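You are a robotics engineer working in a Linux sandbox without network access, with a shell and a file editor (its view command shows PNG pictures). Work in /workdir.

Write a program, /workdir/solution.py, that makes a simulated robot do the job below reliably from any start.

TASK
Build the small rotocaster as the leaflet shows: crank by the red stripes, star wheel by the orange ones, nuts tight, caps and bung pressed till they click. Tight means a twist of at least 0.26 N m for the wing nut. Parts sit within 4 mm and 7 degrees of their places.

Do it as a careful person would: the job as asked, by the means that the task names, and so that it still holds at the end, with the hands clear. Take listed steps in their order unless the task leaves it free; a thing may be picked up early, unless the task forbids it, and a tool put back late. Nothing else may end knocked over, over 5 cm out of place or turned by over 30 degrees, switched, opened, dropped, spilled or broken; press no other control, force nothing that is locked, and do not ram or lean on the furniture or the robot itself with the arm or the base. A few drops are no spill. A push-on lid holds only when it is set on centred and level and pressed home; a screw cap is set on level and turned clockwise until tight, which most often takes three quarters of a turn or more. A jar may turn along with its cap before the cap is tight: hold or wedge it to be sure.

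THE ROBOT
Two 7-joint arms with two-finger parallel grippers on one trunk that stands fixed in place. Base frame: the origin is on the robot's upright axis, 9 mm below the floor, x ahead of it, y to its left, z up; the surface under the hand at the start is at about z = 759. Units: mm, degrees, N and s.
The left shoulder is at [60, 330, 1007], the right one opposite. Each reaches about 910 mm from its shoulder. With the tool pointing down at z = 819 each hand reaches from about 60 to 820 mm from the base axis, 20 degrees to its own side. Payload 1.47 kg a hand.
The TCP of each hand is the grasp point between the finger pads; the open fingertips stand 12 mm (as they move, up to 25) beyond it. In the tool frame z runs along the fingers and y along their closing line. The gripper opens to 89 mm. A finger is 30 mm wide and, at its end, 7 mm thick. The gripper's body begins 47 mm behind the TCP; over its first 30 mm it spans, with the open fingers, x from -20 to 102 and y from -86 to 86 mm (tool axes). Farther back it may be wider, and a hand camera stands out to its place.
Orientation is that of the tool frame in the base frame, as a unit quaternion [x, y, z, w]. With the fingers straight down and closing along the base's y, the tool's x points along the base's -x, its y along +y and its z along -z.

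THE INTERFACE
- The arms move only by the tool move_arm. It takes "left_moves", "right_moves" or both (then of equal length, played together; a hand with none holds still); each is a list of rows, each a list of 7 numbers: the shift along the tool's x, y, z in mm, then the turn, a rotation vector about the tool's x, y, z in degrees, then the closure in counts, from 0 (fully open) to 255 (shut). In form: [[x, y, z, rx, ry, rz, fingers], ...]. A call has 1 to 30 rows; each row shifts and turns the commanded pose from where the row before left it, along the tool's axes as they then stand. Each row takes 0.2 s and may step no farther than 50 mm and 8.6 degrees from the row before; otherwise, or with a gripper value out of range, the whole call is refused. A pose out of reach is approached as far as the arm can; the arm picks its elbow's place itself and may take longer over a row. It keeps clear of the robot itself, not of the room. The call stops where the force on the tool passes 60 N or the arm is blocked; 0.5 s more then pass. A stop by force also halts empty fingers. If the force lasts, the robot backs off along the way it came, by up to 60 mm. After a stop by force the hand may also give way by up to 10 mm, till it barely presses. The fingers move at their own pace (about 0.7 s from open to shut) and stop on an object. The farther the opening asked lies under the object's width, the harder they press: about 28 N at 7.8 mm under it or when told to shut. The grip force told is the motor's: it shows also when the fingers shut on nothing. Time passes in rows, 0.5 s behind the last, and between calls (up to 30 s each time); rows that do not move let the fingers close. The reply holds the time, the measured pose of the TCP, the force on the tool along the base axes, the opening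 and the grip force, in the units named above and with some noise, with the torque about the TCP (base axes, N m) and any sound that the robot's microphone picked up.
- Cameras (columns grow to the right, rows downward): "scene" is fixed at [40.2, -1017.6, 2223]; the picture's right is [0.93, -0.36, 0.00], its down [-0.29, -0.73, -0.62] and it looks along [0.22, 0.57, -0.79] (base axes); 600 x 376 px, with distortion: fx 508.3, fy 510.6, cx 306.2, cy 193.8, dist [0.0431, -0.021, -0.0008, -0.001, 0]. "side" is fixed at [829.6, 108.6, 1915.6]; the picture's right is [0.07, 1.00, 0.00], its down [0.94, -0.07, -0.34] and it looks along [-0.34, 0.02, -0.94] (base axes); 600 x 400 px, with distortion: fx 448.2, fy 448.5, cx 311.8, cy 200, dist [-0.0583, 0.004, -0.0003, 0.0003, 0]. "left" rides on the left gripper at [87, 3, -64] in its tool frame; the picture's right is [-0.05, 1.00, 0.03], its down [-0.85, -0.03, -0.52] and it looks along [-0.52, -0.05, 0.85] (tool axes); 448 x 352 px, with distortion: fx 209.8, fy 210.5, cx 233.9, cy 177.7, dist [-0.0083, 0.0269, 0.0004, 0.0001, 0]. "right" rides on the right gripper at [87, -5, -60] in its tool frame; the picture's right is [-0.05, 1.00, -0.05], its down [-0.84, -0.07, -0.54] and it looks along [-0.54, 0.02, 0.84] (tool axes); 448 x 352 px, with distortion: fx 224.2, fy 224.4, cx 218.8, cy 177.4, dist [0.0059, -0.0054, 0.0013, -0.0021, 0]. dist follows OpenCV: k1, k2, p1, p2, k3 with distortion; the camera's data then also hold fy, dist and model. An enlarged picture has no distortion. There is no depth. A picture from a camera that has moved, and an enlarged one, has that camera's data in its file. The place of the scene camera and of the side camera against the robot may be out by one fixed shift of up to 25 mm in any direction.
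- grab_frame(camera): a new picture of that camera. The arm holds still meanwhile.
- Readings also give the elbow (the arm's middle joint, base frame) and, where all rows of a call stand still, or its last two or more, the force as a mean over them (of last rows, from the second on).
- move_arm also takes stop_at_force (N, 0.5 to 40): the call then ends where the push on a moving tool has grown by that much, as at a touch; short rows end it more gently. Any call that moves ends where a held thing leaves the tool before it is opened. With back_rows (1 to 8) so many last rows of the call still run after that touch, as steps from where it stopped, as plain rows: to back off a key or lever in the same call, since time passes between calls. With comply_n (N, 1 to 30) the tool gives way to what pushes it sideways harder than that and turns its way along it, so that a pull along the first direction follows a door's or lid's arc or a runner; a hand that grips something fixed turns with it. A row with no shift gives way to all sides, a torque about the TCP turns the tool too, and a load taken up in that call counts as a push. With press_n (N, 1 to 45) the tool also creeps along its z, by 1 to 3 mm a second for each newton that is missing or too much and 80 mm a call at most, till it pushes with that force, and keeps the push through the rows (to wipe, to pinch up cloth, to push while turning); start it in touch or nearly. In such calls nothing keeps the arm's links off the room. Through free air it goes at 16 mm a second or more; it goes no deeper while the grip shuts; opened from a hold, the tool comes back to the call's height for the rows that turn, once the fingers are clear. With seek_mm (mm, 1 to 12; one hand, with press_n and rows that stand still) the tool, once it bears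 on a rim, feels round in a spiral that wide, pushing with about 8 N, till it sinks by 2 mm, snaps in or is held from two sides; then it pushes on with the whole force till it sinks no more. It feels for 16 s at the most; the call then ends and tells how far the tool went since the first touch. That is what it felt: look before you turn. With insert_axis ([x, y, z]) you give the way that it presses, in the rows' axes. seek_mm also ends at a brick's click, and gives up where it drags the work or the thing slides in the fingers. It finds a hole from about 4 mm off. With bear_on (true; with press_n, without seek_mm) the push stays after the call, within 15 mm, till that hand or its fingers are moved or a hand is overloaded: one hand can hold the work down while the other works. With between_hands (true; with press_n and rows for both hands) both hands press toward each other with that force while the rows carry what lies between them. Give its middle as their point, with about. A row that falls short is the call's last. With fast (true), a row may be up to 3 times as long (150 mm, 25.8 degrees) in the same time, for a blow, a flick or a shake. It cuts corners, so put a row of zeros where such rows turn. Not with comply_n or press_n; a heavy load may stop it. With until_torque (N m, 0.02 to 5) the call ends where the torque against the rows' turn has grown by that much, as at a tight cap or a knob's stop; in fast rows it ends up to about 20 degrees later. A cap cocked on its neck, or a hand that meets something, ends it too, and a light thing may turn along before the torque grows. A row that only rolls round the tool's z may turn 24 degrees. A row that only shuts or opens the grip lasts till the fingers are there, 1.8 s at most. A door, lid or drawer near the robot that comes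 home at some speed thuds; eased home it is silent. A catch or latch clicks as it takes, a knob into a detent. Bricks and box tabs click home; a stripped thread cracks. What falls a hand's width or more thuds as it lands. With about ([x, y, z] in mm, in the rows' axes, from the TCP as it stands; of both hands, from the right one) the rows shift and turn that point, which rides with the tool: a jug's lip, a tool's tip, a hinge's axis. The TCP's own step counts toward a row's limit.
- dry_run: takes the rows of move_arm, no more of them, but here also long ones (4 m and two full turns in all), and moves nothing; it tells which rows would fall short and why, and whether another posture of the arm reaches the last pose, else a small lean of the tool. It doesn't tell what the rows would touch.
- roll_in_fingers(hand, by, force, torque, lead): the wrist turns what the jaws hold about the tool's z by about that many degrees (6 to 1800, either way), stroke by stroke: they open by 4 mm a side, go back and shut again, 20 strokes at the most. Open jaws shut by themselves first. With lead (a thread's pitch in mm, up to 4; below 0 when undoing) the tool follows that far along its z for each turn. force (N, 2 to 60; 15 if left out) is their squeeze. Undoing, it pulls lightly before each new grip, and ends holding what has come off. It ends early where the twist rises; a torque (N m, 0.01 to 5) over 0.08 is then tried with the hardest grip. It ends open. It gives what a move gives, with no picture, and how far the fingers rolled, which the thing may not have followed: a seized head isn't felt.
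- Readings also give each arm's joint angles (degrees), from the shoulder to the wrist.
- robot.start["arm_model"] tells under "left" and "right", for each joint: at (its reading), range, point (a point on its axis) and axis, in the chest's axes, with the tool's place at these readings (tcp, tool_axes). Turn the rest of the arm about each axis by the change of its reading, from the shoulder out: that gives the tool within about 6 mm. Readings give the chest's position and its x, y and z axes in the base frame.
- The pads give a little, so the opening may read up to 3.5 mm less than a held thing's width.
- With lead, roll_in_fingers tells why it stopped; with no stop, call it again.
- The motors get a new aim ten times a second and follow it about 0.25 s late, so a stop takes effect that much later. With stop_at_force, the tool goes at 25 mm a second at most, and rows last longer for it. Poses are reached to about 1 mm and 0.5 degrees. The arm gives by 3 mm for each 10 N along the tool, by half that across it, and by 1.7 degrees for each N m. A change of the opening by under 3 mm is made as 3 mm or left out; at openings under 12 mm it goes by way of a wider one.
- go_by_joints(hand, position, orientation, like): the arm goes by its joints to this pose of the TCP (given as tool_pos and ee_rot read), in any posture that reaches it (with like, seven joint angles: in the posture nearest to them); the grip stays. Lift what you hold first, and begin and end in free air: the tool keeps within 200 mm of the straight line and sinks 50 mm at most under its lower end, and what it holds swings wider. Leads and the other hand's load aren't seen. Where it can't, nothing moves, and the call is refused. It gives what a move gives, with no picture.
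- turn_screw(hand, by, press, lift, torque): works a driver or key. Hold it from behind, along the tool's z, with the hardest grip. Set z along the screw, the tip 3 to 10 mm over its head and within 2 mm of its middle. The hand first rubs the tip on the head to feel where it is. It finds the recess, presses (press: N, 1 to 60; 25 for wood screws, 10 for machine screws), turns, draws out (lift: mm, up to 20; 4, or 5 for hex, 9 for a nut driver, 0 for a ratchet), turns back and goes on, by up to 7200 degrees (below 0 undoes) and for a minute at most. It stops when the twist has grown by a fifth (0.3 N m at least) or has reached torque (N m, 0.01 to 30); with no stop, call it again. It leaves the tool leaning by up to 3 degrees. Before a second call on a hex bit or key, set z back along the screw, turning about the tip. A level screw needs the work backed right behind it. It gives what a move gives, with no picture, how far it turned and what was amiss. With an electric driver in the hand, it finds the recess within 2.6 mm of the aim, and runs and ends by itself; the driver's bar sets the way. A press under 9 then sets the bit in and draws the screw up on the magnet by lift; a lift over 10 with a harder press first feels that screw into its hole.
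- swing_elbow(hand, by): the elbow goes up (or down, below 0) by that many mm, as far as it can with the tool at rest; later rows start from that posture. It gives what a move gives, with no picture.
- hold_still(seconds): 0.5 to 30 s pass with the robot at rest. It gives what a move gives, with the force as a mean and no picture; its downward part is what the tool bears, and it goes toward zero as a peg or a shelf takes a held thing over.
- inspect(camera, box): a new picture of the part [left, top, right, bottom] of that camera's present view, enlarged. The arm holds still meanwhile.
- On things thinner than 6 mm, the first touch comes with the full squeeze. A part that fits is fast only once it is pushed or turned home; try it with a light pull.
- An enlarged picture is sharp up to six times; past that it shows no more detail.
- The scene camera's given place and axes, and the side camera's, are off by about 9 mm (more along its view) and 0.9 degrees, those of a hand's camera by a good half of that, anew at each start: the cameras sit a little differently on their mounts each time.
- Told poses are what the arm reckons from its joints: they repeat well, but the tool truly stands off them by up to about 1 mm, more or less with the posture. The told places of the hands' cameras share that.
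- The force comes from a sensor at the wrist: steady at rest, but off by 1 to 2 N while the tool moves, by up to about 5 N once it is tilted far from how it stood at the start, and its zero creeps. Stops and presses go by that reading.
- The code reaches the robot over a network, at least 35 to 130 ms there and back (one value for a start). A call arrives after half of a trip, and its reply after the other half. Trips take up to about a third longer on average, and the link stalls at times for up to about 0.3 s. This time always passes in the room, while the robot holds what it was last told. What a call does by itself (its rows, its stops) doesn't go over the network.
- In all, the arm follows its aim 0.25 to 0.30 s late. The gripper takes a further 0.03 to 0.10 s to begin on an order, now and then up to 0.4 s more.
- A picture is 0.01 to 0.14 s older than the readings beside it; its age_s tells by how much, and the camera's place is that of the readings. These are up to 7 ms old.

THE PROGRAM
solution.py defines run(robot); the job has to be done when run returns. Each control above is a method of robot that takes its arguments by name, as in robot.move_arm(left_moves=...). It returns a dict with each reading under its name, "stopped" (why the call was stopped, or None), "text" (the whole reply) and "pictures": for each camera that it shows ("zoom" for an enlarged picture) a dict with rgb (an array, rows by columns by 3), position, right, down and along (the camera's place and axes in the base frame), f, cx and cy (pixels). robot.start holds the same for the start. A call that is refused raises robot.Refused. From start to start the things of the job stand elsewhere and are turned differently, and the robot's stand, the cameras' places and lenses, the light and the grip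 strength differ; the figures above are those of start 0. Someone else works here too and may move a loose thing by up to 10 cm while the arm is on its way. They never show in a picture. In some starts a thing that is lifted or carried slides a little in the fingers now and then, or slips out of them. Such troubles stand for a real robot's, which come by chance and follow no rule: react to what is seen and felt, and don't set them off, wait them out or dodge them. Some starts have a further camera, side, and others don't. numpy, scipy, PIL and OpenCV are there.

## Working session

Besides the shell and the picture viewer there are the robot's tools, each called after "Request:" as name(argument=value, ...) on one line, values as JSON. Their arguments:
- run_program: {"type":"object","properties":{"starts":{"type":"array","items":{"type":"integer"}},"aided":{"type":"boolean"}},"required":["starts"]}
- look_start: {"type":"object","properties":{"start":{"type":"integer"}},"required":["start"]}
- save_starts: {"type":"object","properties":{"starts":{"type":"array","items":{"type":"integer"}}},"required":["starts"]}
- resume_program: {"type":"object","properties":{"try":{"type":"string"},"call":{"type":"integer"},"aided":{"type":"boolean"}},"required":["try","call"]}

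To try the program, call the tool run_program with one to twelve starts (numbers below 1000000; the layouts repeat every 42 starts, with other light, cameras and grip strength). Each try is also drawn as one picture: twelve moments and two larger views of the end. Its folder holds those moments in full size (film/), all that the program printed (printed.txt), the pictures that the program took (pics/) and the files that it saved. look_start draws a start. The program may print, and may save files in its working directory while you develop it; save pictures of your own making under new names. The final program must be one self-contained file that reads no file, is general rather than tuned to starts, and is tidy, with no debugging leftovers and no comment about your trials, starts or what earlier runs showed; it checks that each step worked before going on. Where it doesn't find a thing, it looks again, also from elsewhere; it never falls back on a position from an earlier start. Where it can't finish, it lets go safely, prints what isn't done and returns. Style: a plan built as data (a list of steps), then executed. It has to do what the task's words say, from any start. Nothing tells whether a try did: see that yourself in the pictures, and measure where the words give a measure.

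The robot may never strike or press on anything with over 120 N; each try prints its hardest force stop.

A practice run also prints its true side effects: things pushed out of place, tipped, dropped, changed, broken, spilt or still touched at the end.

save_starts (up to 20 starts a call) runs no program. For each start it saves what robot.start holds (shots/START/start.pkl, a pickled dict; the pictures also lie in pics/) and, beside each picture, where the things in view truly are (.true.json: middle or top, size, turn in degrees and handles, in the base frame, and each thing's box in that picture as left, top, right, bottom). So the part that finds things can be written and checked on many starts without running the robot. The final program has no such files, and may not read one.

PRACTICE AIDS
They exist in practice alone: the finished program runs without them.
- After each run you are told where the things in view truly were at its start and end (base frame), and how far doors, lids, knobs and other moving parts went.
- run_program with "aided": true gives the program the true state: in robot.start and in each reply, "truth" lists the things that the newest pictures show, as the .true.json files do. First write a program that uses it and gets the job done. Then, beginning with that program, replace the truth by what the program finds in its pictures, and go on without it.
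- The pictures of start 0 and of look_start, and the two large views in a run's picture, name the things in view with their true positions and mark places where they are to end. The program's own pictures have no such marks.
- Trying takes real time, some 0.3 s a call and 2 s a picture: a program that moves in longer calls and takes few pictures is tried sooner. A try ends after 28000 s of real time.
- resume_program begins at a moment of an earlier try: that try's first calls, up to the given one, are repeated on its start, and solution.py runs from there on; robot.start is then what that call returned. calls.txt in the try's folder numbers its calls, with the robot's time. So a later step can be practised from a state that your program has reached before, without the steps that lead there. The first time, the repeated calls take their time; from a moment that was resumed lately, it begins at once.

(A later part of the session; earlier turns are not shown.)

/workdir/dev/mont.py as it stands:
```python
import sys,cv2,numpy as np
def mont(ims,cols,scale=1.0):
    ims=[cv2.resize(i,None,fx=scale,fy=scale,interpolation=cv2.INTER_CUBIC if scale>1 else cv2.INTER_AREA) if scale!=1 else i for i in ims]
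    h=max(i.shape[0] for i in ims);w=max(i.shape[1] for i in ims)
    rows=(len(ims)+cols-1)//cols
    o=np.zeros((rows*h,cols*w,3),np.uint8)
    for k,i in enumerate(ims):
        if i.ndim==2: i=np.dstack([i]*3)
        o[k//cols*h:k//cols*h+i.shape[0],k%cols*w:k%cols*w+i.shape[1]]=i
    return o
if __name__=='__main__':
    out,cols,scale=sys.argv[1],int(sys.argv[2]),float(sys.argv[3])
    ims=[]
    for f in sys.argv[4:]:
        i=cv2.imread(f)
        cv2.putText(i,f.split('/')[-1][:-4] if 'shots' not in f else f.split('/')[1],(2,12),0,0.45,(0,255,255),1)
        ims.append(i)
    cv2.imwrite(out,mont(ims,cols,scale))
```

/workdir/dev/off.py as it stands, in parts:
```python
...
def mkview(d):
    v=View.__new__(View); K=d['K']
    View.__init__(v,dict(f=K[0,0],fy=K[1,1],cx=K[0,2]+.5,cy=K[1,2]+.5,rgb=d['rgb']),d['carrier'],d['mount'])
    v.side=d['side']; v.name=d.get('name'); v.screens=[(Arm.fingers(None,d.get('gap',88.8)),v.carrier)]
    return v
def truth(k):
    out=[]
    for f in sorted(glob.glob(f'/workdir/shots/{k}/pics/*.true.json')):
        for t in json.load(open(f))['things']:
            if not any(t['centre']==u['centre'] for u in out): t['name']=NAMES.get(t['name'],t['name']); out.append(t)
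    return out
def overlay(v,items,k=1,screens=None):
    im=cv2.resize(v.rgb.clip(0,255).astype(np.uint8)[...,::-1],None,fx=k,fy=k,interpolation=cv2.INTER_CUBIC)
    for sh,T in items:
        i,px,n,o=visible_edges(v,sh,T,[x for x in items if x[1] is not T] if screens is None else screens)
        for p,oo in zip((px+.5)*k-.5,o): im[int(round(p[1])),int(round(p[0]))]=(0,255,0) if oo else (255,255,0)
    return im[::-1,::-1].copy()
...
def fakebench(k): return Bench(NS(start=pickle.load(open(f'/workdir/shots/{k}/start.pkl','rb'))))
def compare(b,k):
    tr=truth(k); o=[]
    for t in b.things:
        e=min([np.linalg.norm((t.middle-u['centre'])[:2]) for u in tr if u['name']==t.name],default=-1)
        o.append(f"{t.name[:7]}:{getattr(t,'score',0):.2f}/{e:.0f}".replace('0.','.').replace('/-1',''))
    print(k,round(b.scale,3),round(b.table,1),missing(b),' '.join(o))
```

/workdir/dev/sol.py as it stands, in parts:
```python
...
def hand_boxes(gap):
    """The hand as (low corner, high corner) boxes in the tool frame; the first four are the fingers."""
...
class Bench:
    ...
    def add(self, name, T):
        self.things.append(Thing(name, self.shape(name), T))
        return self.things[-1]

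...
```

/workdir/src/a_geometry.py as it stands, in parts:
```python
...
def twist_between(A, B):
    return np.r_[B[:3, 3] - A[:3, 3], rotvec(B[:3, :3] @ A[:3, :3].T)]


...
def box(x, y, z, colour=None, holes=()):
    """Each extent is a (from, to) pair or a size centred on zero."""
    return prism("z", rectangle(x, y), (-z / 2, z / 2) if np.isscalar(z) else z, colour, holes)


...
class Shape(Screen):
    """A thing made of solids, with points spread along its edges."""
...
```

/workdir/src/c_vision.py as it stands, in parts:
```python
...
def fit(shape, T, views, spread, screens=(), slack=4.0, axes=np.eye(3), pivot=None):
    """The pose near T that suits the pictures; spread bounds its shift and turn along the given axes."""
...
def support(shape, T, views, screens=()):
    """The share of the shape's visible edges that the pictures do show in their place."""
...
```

Request:
run_program(starts=[0,1,3,4,5,13])

```text
start 0: the program ran to its end; ended at 230 s after 104 calls; force stops 0; side effects: none; picture: runs/009_start0/film.png
truly, at the start (base frame, mm): caster base board middle [487.0, 142.0, 779.0], turned -163.0 degrees; upright middle [715.0, -181.0, 833.0], turned 174.0 degrees; frame rest middle [454.0, 519.0, 815.0], turned 126.0 degrees; upright middle [709.0, -237.0, 833.0], turned 174.0 degrees; frame rest middle [395.0, 604.0, 815.0], turned -104.0 degrees; striker peg middle [780.0, -297.0, 781.0], turned -173.0 degrees; outer frame middle [644.0, 541.0, 772.0], turned 58.0 degrees; inner frame middle [340.0, 314.0, 791.0], turned -84.0 degrees; star wheel middle [648.0, -293.0, 779.0], turned 78.0 degrees; crank middle [611.0, -45.0, 768.0], turned 119.0 degrees; lower mould half middle [496.0, -390.0, 772.0], turned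 -109.0 degrees; upper mould half middle [368.0, -430.0, 770.0], turned 12.0 degrees; clamp batten middle [496.0, -263.0, 764.0], turned 114.0 degrees; blue bearing cap middle [560.0, -330.0, 769.0], turned -82.0 degrees; blue bearing cap middle [602.0, -143.0, 766.0], turned 155.0 degrees; black bearing cap middle [647.0, -409.0, 766.0], turned -29.0 degrees
truly, at the end (base frame, mm): caster base board middle [487.0, 142.0, 779.0], turned -163.0 degrees; upright middle [715.0, -181.0, 833.0], turned 174.0 degrees; frame rest middle [454.0, 519.0, 815.0], turned 126.0 degrees; upright middle [709.0, -237.0, 833.0], turned 174.0 degrees; frame rest middle [395.0, 604.0, 815.0], turned -104.0 degrees; striker peg middle [780.0, -297.0, 781.0], turned -173.0 degrees; outer frame middle [644.0, 541.0, 772.0], turned 58.0 degrees; inner frame middle [340.0, 314.0, 791.0], turned -84.0 degrees; star wheel middle [648.0, -293.0, 779.0], turned 78.0 degrees; crank middle [611.0, -45.0, 768.0], turned 119.0 degrees; lower mould half middle [496.0, -390.0, 772.0], turned -109.0 degrees; upper mould half middle [368.0, -430.0, 770.0], turned 12.0 degrees; clamp batten middle [496.0, -263.0, 764.0], turned 114.0 degrees; blue bearing cap middle [560.0, -330.0, 769.0], turned -82.0 degrees; blue bearing cap middle [602.0, -143.0, 766.0], turned 155.0 degrees; black bearing cap middle [647.0, -409.0, 766.0], turned -29.0 degrees
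0.9298 760.9 [] 38 648 360

start 1: the program ran to its end; ended at 241 s after 107 calls; force stops 0; side effects: none; picture: runs/009_start1/film.png
truly, at the start (base frame, mm): caster base board middle [493.0, 49.0, 780.0], turned -176.0 degrees; upright middle [761.0, -223.0, 842.0], turned 167.0 degrees; frame rest middle [283.0, 529.0, 821.0], turned -141.0 degrees; upright middle [747.0, -286.0, 842.0], turned 167.0 degrees; frame rest middle [384.0, 608.0, 821.0], turned 81.0 degrees; striker peg middle [276.0, -259.0, 782.0], turned -90.0 degrees; outer frame middle [629.0, 454.0, 772.0], turned -178.0 degrees; inner frame middle [355.0, 375.0, 794.0], turned 16.0 degrees; star wheel middle [733.0, -350.0, 800.0], turned 77.0 degrees; crank middle [433.0, -187.0, 767.0], turned -134.0 degrees; lower mould half middle [478.0, -514.0, 772.0], turned 158.0 degrees; upper mould half middle [659.0, -547.0, 769.0], turned 8.0 degrees; clamp batten middle [371.0, -364.0, 763.0], turned -169.0 degrees; black bearing cap middle [562.0, -234.0, 768.0], turned -59.0 degrees; black bearing cap middle [335.0, -277.0, 765.0], turned 166.0 degrees; blue bearing cap middle [627.0, -267.0, 765.0], turned -7.0 degrees
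truly, at the end (base frame, mm): caster base board middle [493.0, 49.0, 780.0], turned -176.0 degrees; upright middle [761.0, -223.0, 842.0], turned 167.0 degrees; frame rest middle [283.0, 529.0, 821.0], turned -141.0 degrees; upright middle [747.0, -286.0, 842.0], turned 167.0 degrees; frame rest middle [384.0, 608.0, 821.0], turned 81.0 degrees; striker peg middle [276.0, -259.0, 782.0], turned -90.0 degrees; outer frame middle [629.0, 454.0, 772.0], turned -178.0 degrees; inner frame middle [355.0, 375.0, 794.0], turned 16.0 degrees; star wheel middle [733.0, -350.0, 800.0], turned 77.0 degrees; crank middle [433.0, -187.0, 767.0], turned -134.0 degrees; lower mould half middle [478.0, -514.0, 772.0], turned 158.0 degrees; upper mould half middle [659.0, -547.0, 769.0], turned 8.0 degrees; clamp batten middle [371.0, -364.0, 763.0], turned -169.0 degrees; black bearing cap middle [562.0, -234.0, 768.0], turned -59.0 degrees; black bearing cap middle [335.0, -277.0, 765.0], turned 166.0 degrees; blue bearing cap middle [627.0, -267.0, 765.0], turned -7.0 degrees
1.0679 758.1 ['star wheel'] 38 539 250

start 3: the program ran to its end; ended at 218 s after 111 calls; force stops 0; side effects: none; picture: runs/009_start3/film.png
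truly, at the start (base frame, mm): caster base board middle [459.0, 39.0, 764.0], turned -7.0 degrees; upright middle [691.0, -285.0, 818.0], turned 175.0 degrees; frame rest middle [305.0, 370.0, 799.0], turned -97.0 degrees; upright middle [685.0, -341.0, 818.0], turned 175.0 degrees; frame rest middle [455.0, 379.0, 799.0], turned 126.0 degrees; striker peg middle [536.0, -431.0, 766.0], turned 38.0 degrees; outer frame middle [700.0, 437.0, 757.0], turned 63.0 degrees; inner frame middle [464.0, 249.0, 776.0], turned 85.0 degrees; star wheel middle [771.0, -408.0, 764.0], turned 103.0 degrees; crank middle [489.0, -181.0, 752.0], turned 95.0 degrees; lower mould half middle [380.0, -652.0, 757.0], turned 37.0 degrees; upper mould half middle [721.0, -121.0, 754.0], turned -43.0 degrees; clamp batten middle [480.0, -285.0, 749.0], turned -98.0 degrees; black bearing cap middle [396.0, -306.0, 751.0], turned 133.0 degrees; black bearing cap middle [553.0, -369.0, 751.0], turned 22.0 degrees; blue bearing cap middle [605.0, -403.0, 753.0], turned -93.0 degrees
truly, at the end (base frame, mm): caster base board middle [459.0, 39.0, 764.0], turned -7.0 degrees; upright middle [691.0, -285.0, 818.0], turned 175.0 degrees; frame rest middle [305.0, 370.0, 799.0], turned -97.0 degrees; upright middle [685.0, -341.0, 818.0], turned 175.0 degrees; frame rest middle [455.0, 379.0, 799.0], turned 126.0 degrees; striker peg middle [536.0, -431.0, 766.0], turned 38.0 degrees; outer frame middle [700.0, 437.0, 757.0], turned 63.0 degrees; inner frame middle [464.0, 249.0, 776.0], turned 85.0 degrees; star wheel middle [771.0, -408.0, 764.0], turned 103.0 degrees; crank middle [489.0, -181.0, 752.0], turned 95.0 degrees; lower mould half middle [380.0, -652.0, 757.0], turned 37.0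 degrees; upper mould half middle [721.0, -121.0, 754.0], turned -43.0 degrees; clamp batten middle [480.0, -285.0, 749.0], turned -98.0 degrees; black bearing cap middle [396.0, -306.0, 751.0], turned 133.0 degrees; black bearing cap middle [553.0, -369.0, 751.0], turned 22.0 degrees; blue bearing cap middle [605.0, -403.0, 753.0], turned -93.0 degrees
0.9321 743.8 [] 38 327 76

start 4: the program ran to its end; ended at 157 s after 71 calls; force stops 0; side effects: none; picture: runs/009_start4/film.png
truly, at the start (base frame, mm): caster base board middle [530.0, 176.0, 776.0], turned -177.0 degrees; upright middle [733.0, -143.0, 832.0], turned -169.0 degrees; frame rest middle [372.0, 546.0, 813.0], turned -62.0 degrees; upright middle [744.0, -200.0, 832.0], turned -169.0 degrees; frame rest middle [392.0, 630.0, 813.0], turned -41.0 degrees; striker peg middle [831.0, -396.0, 778.0], turned 99.0 degrees; outer frame middle [794.0, 514.0, 769.0], turned -67.0 degrees; inner frame middle [401.0, 373.0, 789.0], turned -88.0 degrees; star wheel middle [646.0, -322.0, 776.0], turned 107.0 degrees; crank middle [442.0, -497.0, 764.0], turned 144.0 degrees; lower mould half middle [751.0, -38.0, 768.0], turned -21.0 degrees; upper mould half middle [402.0, -307.0, 766.0], turned 131.0 degrees; clamp batten middle [462.0, -114.0, 760.0], turned 53.0 degrees; blue bearing cap middle [358.0, -115.0, 762.0], turned -105.0 degrees; blue bearing cap middle [467.0, -212.0, 762.0], turned -138.0 degrees; black bearing cap middle [651.0, -62.0, 762.0], turned 137.0 degrees
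truly, at the end (base frame, mm): caster base board middle [530.0, 176.0, 776.0], turned -177.0 degrees; upright middle [733.0, -143.0, 832.0], turned -169.0 degrees; frame rest middle [372.0, 546.0, 813.0], turned -62.0 degrees; upright middle [744.0, -200.0, 832.0], turned -169.0 degrees; frame rest middle [392.0, 630.0, 813.0], turned -41.0 degrees; striker peg middle [831.0, -396.0, 778.0], turned 99.0 degrees; outer frame middle [794.0, 514.0, 769.0], turned -67.0 degrees; inner frame middle [401.0, 373.0, 789.0], turned -88.0 degrees; star wheel middle [646.0, -322.0, 776.0], turned 107.0 degrees; crank middle [442.0, -497.0, 764.0], turned 144.0 degrees; lower mould half middle [751.0, -38.0, 768.0], turned -21.0 degrees; upper mould half middle [402.0, -307.0, 766.0], turned 131.0 degrees; clamp batten middle [462.0, -114.0, 760.0], turned 53.0 degrees; blue bearing cap middle [358.0, -115.0, 762.0], turned -105.0 degrees; blue bearing cap middle [467.0, -212.0, 762.0], turned -138.0 degrees; black bearing cap middle [651.0, -62.0, 762.0], turned 137.0 degrees
0.9725 754.9 [] 22 287 86

start 5: the program ran to its end; ended at 245 s after 110 calls; force stops 0; side effects: none; picture: runs/009_start5/film.png
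truly, at the start (base frame, mm): caster base board middle [527.0, 69.0, 774.0], turned -103.0 degrees; upright middle [705.0, -199.0, 830.0], turned -178.0 degrees; frame rest middle [360.0, 587.0, 811.0], turned 93.0 degrees; upright middle [708.0, -257.0, 830.0], turned -178.0 degrees; frame rest middle [462.0, 592.0, 811.0], turned 164.0 degrees; striker peg middle [467.0, -423.0, 776.0], turned -9.0 degrees; outer frame middle [763.0, 518.0, 767.0], turned 110.0 degrees; inner frame middle [377.0, 336.0, 787.0], turned -126.0 degrees; star wheel middle [710.0, -316.0, 792.0], turned 92.0 degrees; crank middle [290.0, -422.0, 762.0], turned -116.0 degrees; lower mould half middle [358.0, -497.0, 766.0], turned -64.0 degrees; upper mould half middle [521.0, -328.0, 764.0], turned 61.0 degrees; clamp batten middle [333.0, -306.0, 758.0], turned -1.0 degrees; blue bearing cap middle [430.0, -280.0, 760.0], turned 109.0 degrees; blue bearing cap middle [340.0, -120.0, 760.0], turned 102.0 degrees; black bearing cap middle [476.0, -216.0, 760.0], turned -51.0 degrees
truly, at the end (base frame, mm): caster base board middle [527.0, 69.0, 774.0], turned -103.0 degrees; upright middle [705.0, -199.0, 830.0], turned -178.0 degrees; frame rest middle [360.0, 587.0, 811.0], turned 93.0 degrees; upright middle [708.0, -257.0, 830.0], turned -178.0 degrees; frame rest middle [462.0, 592.0, 811.0], turned 164.0 degrees; striker peg middle [467.0, -423.0, 776.0], turned -9.0 degrees; outer frame middle [763.0, 518.0, 767.0], turned 110.0 degrees; inner frame middle [377.0, 336.0, 787.0], turned -126.0 degrees; star wheel middle [710.0, -316.0, 792.0], turned 92.0 degrees; crank middle [290.0, -422.0, 762.0], turned -116.0 degrees; lower mould half middle [358.0, -497.0, 766.0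], turned -64.0 degrees; upper mould half middle [521.0, -328.0, 764.0], turned 61.0 degrees; clamp batten middle [333.0, -306.0, 758.0], turned -1.0 degrees; blue bearing cap middle [430.0, -280.0, 760.0], turned 109.0 degrees; blue bearing cap middle [340.0, -120.0, 760.0], turned 102.0 degrees; black bearing cap middle [476.0, -216.0, 760.0], turned -51.0 degrees
0.9658 753.2 ['star wheel'] 38 449 176

start 13: the program ran to its end; ended at 155 s after 72 calls; force stops 0; side effects: none; picture: runs/009_start13/film.png
truly, at the start (base frame, mm): caster base board middle [621.0, 60.0, 769.0], turned 95.0 degrees; upright middle [762.0, -288.0, 829.0], turned -7.0 degrees; frame rest middle [500.0, 333.0, 808.0], turned -151.0 degrees; upright middle [754.0, -349.0, 829.0], turned 173.0 degrees; frame rest middle [352.0, 511.0, 808.0], turned -26.0 degrees; striker peg middle [374.0, -531.0, 771.0], turned -136.0 degrees; outer frame middle [794.0, 411.0, 761.0], turned 31.0 degrees; inner frame middle [358.0, 325.0, 783.0], turned -179.0 degrees; star wheel middle [602.0, -386.0, 769.0], turned -32.0 degrees; crank middle [479.0, -431.0, 756.0], turned -162.0 degrees; lower mould half middle [388.0, -397.0, 761.0], turned 93.0 degrees; upper mould half middle [541.0, -530.0, 758.0], turned 70.0 degrees; clamp batten middle [389.0, -130.0, 752.0], turned 41.0 degrees; black bearing cap middle [633.0, -471.0, 754.0], turned 77.0 degrees; black bearing cap middle [466.0, -257.0, 754.0], turned -50.0 degrees; blue bearing cap middle [559.0, -422.0, 757.0], turned -91.0 degrees
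truly, at the end (base frame, mm): caster base board middle [621.0, 60.0, 769.0], turned 95.0 degrees; upright middle [762.0, -288.0, 829.0], turned -7.0 degrees; frame rest middle [500.0, 333.0, 808.0], turned -151.0 degrees; upright middle [754.0, -349.0, 829.0], turned 173.0 degrees; frame rest middle [352.0, 511.0, 808.0], turned -26.0 degrees; striker peg middle [374.0, -531.0, 771.0], turned -136.0 degrees; outer frame middle [794.0, 411.0, 761.0], turned 31.0 degrees; inner frame middle [358.0, 325.0, 783.0], turned -179.0 degrees; star wheel middle [602.0, -386.0, 769.0], turned -32.0 degrees; crank middle [479.0, -431.0, 756.0], turned -162.0 degrees; lower mould half middle [388.0, -397.0, 761.0], turned 93.0 degrees; upper mould half middle [541.0, -530.0, 758.0], turned 70.0 degrees; clamp batten middle [389.0, -130.0, 752.0], turned 41.0 degrees; black bearing cap middle [633.0, -471.0, 754.0], turned 77.0 degrees; black bearing cap middle [466.0, -257.0, 754.0], turned -50.0 degrees; blue bearing cap middle [559.0, -422.0, 757.0], turned -91.0 degrees
1.0348 747.2 [] 22 261 70
```

```bash
cd /workdir && cat >> dev/off.py <<'E'
def load(run,k,which=-1):
    D,S=pickle.load(open(f'/workdir/runs/{run:03d}_start{k}/data.pkl','rb')); b=fakebench(k%42 if k%42<20 else 0); s=S[which]
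    b.table,b.scale,b.bare=s['table'],s['scale'],np.float32(s['bare'])
    for n,T,built in s['things']: b.add(n,T).built=built
    b.placed={k:b.things[i] for k,i in s['placed'].items()}
    for a,m,t in zip(b.arms,s['mounts'],s['told']): a.mount,a.told_mount=m,t
    class L(list):
        def __getitem__(self,i):
            if isinstance(i,slice): return [self[j] for j in range(len(D))[i]]
            v=mkview(D[i]); v.arm=b.arms[v.side=='right']; v.mount=v.arm.mount; v.gap=D[i]['gap']; return v
    return b,L(D)
E
cat > dev/tmp.py <<'E'
from off import *
ims=[]
for k in(0,1,3,4,5,13):
    b,V=load(9,k); compare(b,k); bt=truth(k)[0]; print('   ',bt['size'],bt['foot_top_z'],[twist_between(a.told_mount,a.mount) for a in b.arms])
    for v in V[-4:]:
        sh=Shape([box(*e.T) for e in hand_boxes(v.gap)[:2]]); v.screens=[]
        ims.append(overlay(v,[(sh,v.carrier)]))
cv2.imwrite('pics/a.png',mont(ims[:16],4))
E
python3 dev/tmp.py | cut -c1-330; grep -c rejoin runs/009*/log.txt; grep -v "^.*\] [a-z]" runs/009_start4/log.txt | cut -c1-200; grep "^.*\] [a-z]" runs/009_start[03]/log.txt | cut -c 25-120 | awk 'NR==21||NR==22||NR>42'
```

```text
0 0.93 760.9 [] board:.00/2 leaflet:.00 rack:.00 outer f:.00/15 rest:.00/16 rest:.00/15 upright:.00/13 upright:.00/20 batten:.00/17 crank:.00/15 star wh:.00/16 upper m:.00/117 blue ca:.00/17 blue ca:.00/15 black c:.00/408 black c:.00/14 wing nu:.00 wing nu:.00 inner f:.00/2 bung:.00 lower m:.00/137 peg:.00/3
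    [317.0, 205.0, 40.0] [759.0, 799.0] [array([-3.61,  0.75,  2.08,  0.43,  0.06, -0.29]), array([-3.99,  3.33, 10.11,  0.01,  0.27,  0.28])]
1 1.068 758.1 ['star wheel'] board:.00/1 leaflet:.00 rack:.00 outer f:.00/1 inner f:.00/2 rest:.00/1 rest:.00/2 upright:.00/1 upright:.00/1 bung:.00 batten:.00/3 crank:.00/2 upper m:.00/3 lower m:.00/4 blue ca:.00/87 blue ca:.00/3 black c:.00/2 black c:.00/5 wing nu:.00 peg:.00/4 wing nu:.00
    [366.0, 237.0, 46.0] [757.0, 803.0] [array([ 0.95, -2.98, -0.51,  0.38, -0.01, -0.59]), array([ -0.51,  -1.27, -12.52,  -0.75,  -0.24,  -0.02])]
3 0.932 743.8 [] board:.00/0 leaflet:.00 rack:.00 outer f:.00/0 inner f:.00/1 rest:.00/1 upright:.00/1 upright:.00/0 bung:.00 batten:.00/1 crank:.00/1 star wh:.00/0 upper m:.00/0 lower m:.00/1 peg:.00/1 blue ca:.00/96 blue ca:.00/1 black c:.00/0 black c:.00/1 wing nu:.00 wing nu:.00 rest:.00/0
    [317.0, 205.0, 40.0] [744.0, 784.0] [array([-5.9 ,  2.83,  0.15,  0.43,  0.01, -0.16]), array([ 1.03,  1.64,  0.72, -0.32,  0.35,  0.3 ])]
4 0.972 754.9 [] board:.00/0 leaflet:.00 rack:.00 outer f:.00/1 inner f:.00/2 rest:.00/1 rest:.00/1 upright:.00/1 upright:.00/1 bung:.00 batten:.00/0 crank:.00/0 star wh:.00/0 upper m:.00/1 lower m:.00/1 peg:.00/1 blue ca:.00/1 blue ca:.00/0 black c:.00/357 black c:.00/1 wing nu:.00 wing nu:.00
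    [331.0, 214.0, 42.0] [755.0, 797.0] [array([-1.1 ,  2.44,  0.47, -0.4 ,  0.25,  0.12]), array([-2.71,  0.53,  3.42,  0.39, -0.04, -0.24])]
5 0.966 753.2 ['star wheel'] board:.00/1 leaflet:.00 rack:.00 outer f:.00/1 inner f:.00/0 rest:.00/1 rest:.00/0 upright:.00/1 upright:.00/1 bung:.00 batten:.00/1 upper m:.00/0 peg:.00/1 blue ca:.00/0 blue ca:.00/1 black c:.00/1 black c:.00/268 wing nu:.00 wing nu:.00 crank:.00/0 lower m:.00/1
    [329.0, 213.0, 42.0] [753.0, 795.0] [array([ 6.11, -2.26,  3.15,  0.13,  0.41,  0.22]), array([ 2.03,  0.83,  5.26, -0.39,  0.27,  0.1 ])]
13 1.035 747.2 [] board:.00/1 leaflet:.00 rack:.00 outer f:.00/0 inner f:.00/0 rest:.00/1 rest:.00/3 upright:.00/1 upright:.00/0 bung:.00 batten:.00/1 crank:.00/2 star wh:.00/1 upper m:.00/0 lower m:.00/1 peg:.00/2 blue ca:.00/175 blue ca:.00/1 black c:.00/1 black c:.00/1 wing nu:.00 wing nu:.00
    [353.0, 228.0, 45.0] [747.0, 792.0] [array([-3.19,  1.93,  6.85, -0.39,  0.46,  0.29]), array([-5.78,  1.2 ,  3.58, -0.49,  0.81,  0.14])]
runs/009_start0/log.txt:8
runs/009_start1/log.txt:10
runs/009_start13/log.txt:9
runs/009_start3/log.txt:14
runs/009_start4/log.txt:9
runs/009_start5/log.txt:13
[3s c2 p0]  rejoin left [  52.3  -16.3  -24.7  113.6   -6.8   81.4 -150.6] -> [-54.2 -23.3  -0.9 114.6  -0.4  88.8   2.3]
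[5s c4 p0]  rejoin right [  53.3   -9.8  -23.3  108.    -3.9   81.  -149.1] -> [-54.3 -23.4  -1.  114.7  -0.1  88.7   1.8]
[11s c10 p2]  rejoin left [-22.4  -8.   38.6 118.2   9.1  32.1  -5.9] -> [ 18.3  -5.9  -0.5 118.1  -0.7  31.8   1. ]
[16s c15 p4]  rejoin left [-12.5 -28.1 -30.9 113.6 -14.1  90.9  16.1] -> [-54.4 -23.4  -0.8 114.7  -0.2  88.7   2.1]
[21s c21 p6]  rejoin right [-22.3  -8.2  38.6 119.    9.   31.7  -5.4] -> [ 18.1  -6.6  -0.2 119.6  -0.6  31.1   0.9]
[244s c28 p9]  rejoin right [ 5.  51.3 48.6 76.3 -4.4 67.5 86.3] -> [31.1 41.7  7.2 74.6 28.  72.5 69.3]
[275s c51 p19]  rejoin left [ 52.9  23.9 -57.7 115.5  51.3  75.9  -2.5] -> [ -3.   13.5   4.8 117.6  33.2  63.3   9.5]
[300s c64 p24]  rejoin left [-12.4 -29.3 -31.1 114.6 -14.5  90.9  16.9] -> [-54.4 -23.3  -0.6 114.6  -0.5  88.7   2.3]
[304s c66 p24]  rejoin right [ 22.5  34.5  35.9  73.8 -19.7  77.7  11. ] -> [46.2 29.8  1.3 74.7 -0.9 75.6  0.4]
[648s c88 p38] lower mould [ 364.66 -428.72  773.85] 0.49 [-0.  0.  1.]
[648s c88 p38] peg [ 777.08 -296.54  782.28] 0.55 [ 0. -0.  1.]
[327s c95 p38] wing nut [ 622.53 -216.68  754.05] 0.42 [-0.  0.  1.]
[327s c95 p38] rest [305.14 370.1  798.84] 0.72 [-0. -0.  1.]
```

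View /workdir/pics/a.png

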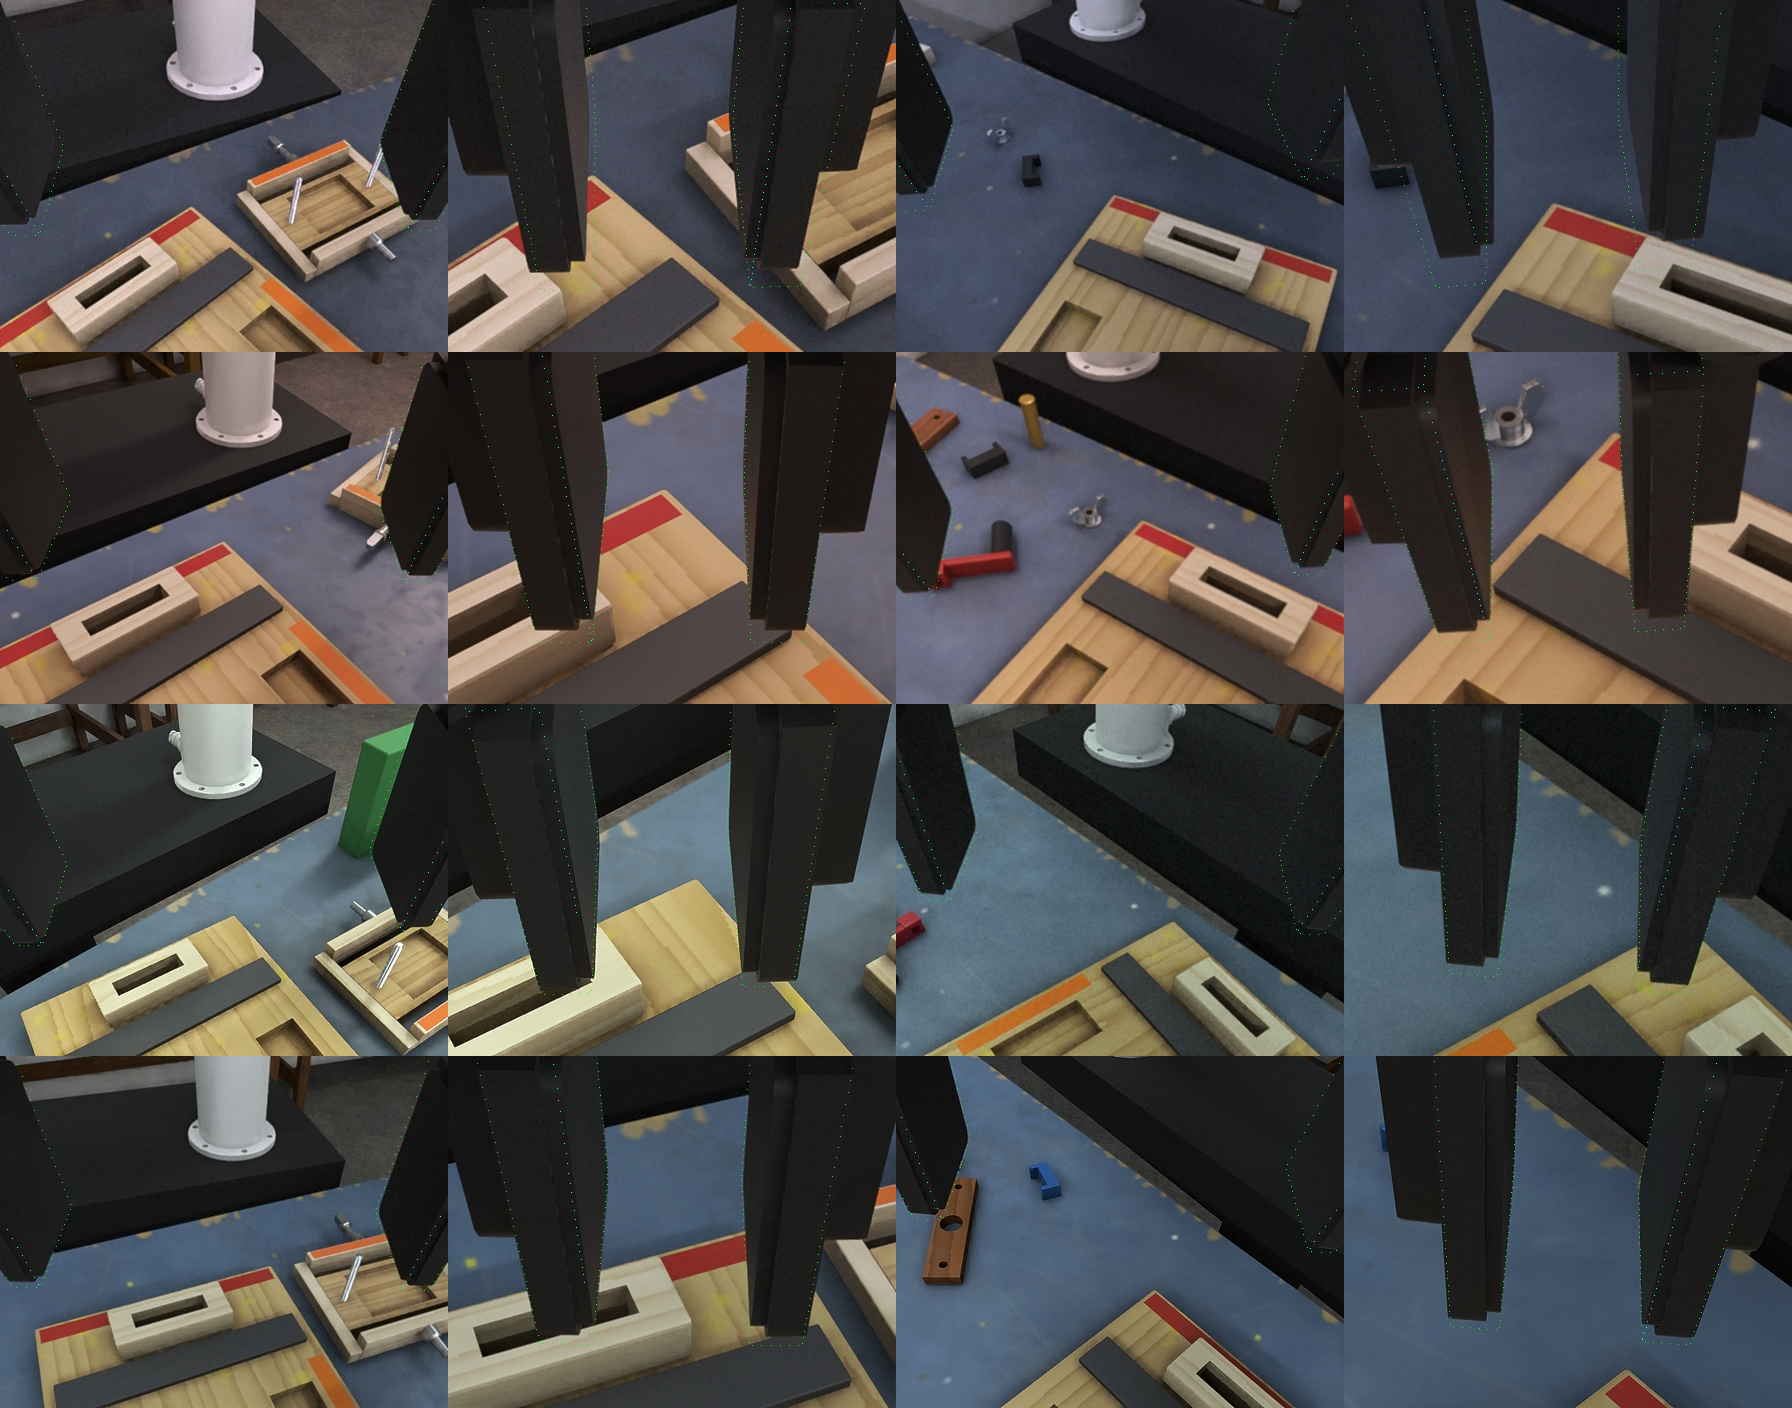

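```bash
cd /workdir && cat > dev/tmp.py <<'E'
from off import *
ims=[]
for k in(0,1):
    b,V=load(9,k); B=b.placed['board']; o=[]
    for i,v in enumerate(V[:22]):
        T=B.pose
        for s in(12,4): T=fit(B.shape,T,[v],[10,10,10,2,2,2],slack=s)
        o.append(f'{i}{v.side[0]} {support(B.shape,B.pose,[v]):.2f}>{support(B.shape,T,[v]):.2f} {np.abs(twist_between(B.pose,T)[:3]).max():.1f}')
        if k==0 and i<16: ims.append(overlay(v,[(B.shape,B.pose)]))
    print(k,' | '.join(o))
cv2.imwrite('pics/a.png',mont(ims[:16],4))
E
python3 dev/tmp.py
```

```text
0 0l 0.60>0.79 2.4 | 1l 0.65>0.65 1.5 | 2l 0.86>0.87 0.6 | 3l 0.84>0.85 0.4 | 4r 0.00>0.00 0.0 | 5r 0.00>0.00 0.0 | 6r 0.67>0.73 1.5 | 7r 0.70>0.75 0.7 | 8r 0.42>0.87 3.3 | 9r 0.63>0.77 3.9 | 10r 0.68>0.90 0.7 | 11r 0.43>0.83 1.6 | 12r 0.81>0.85 0.5 | 13r 0.24>0.83 2.3 | 14r 0.24>0.81 1.8 | 15l 0.52>0.83 1.0 | 16l 0.65>0.74 0.5 | 17l 0.84>0.90 0.3 | 18l 0.87>0.92 0.4 | 19l 0.61>0.83 2.4 | 20l 0.28>0.91 3.2 | 21l 0.39>0.88 2.4
1 0l 0.77>0.81 8.3 | 1l 0.65>0.80 5.2 | 2l 0.86>0.90 0.9 | 3l 0.85>0.88 1.4 | 4r 0.00>0.83 2.5 | 5r 0.02>0.95 5.6 | 6r 0.45>0.78 2.4 | 7r 0.71>0.80 2.1 | 8r 0.82>0.90 0.3 | 9r 0.61>0.74 0.5 | 10r 0.77>0.85 0.2 | 11r 0.67>0.82 1.0 | 12r 0.70>0.82 0.4 | 13r 0.88>0.89 0.1 | 14r 0.85>0.86 0.3 | 15l 0.90>0.90 0.1 | 16l 0.70>0.76 0.2 | 17l 0.88>0.91 0.3 | 18l 0.67>0.88 0.7 | 19l 0.76>0.85 0.4 | 20l 0.80>0.79 0.9 | 21l 0.91>0.93 0.1
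```

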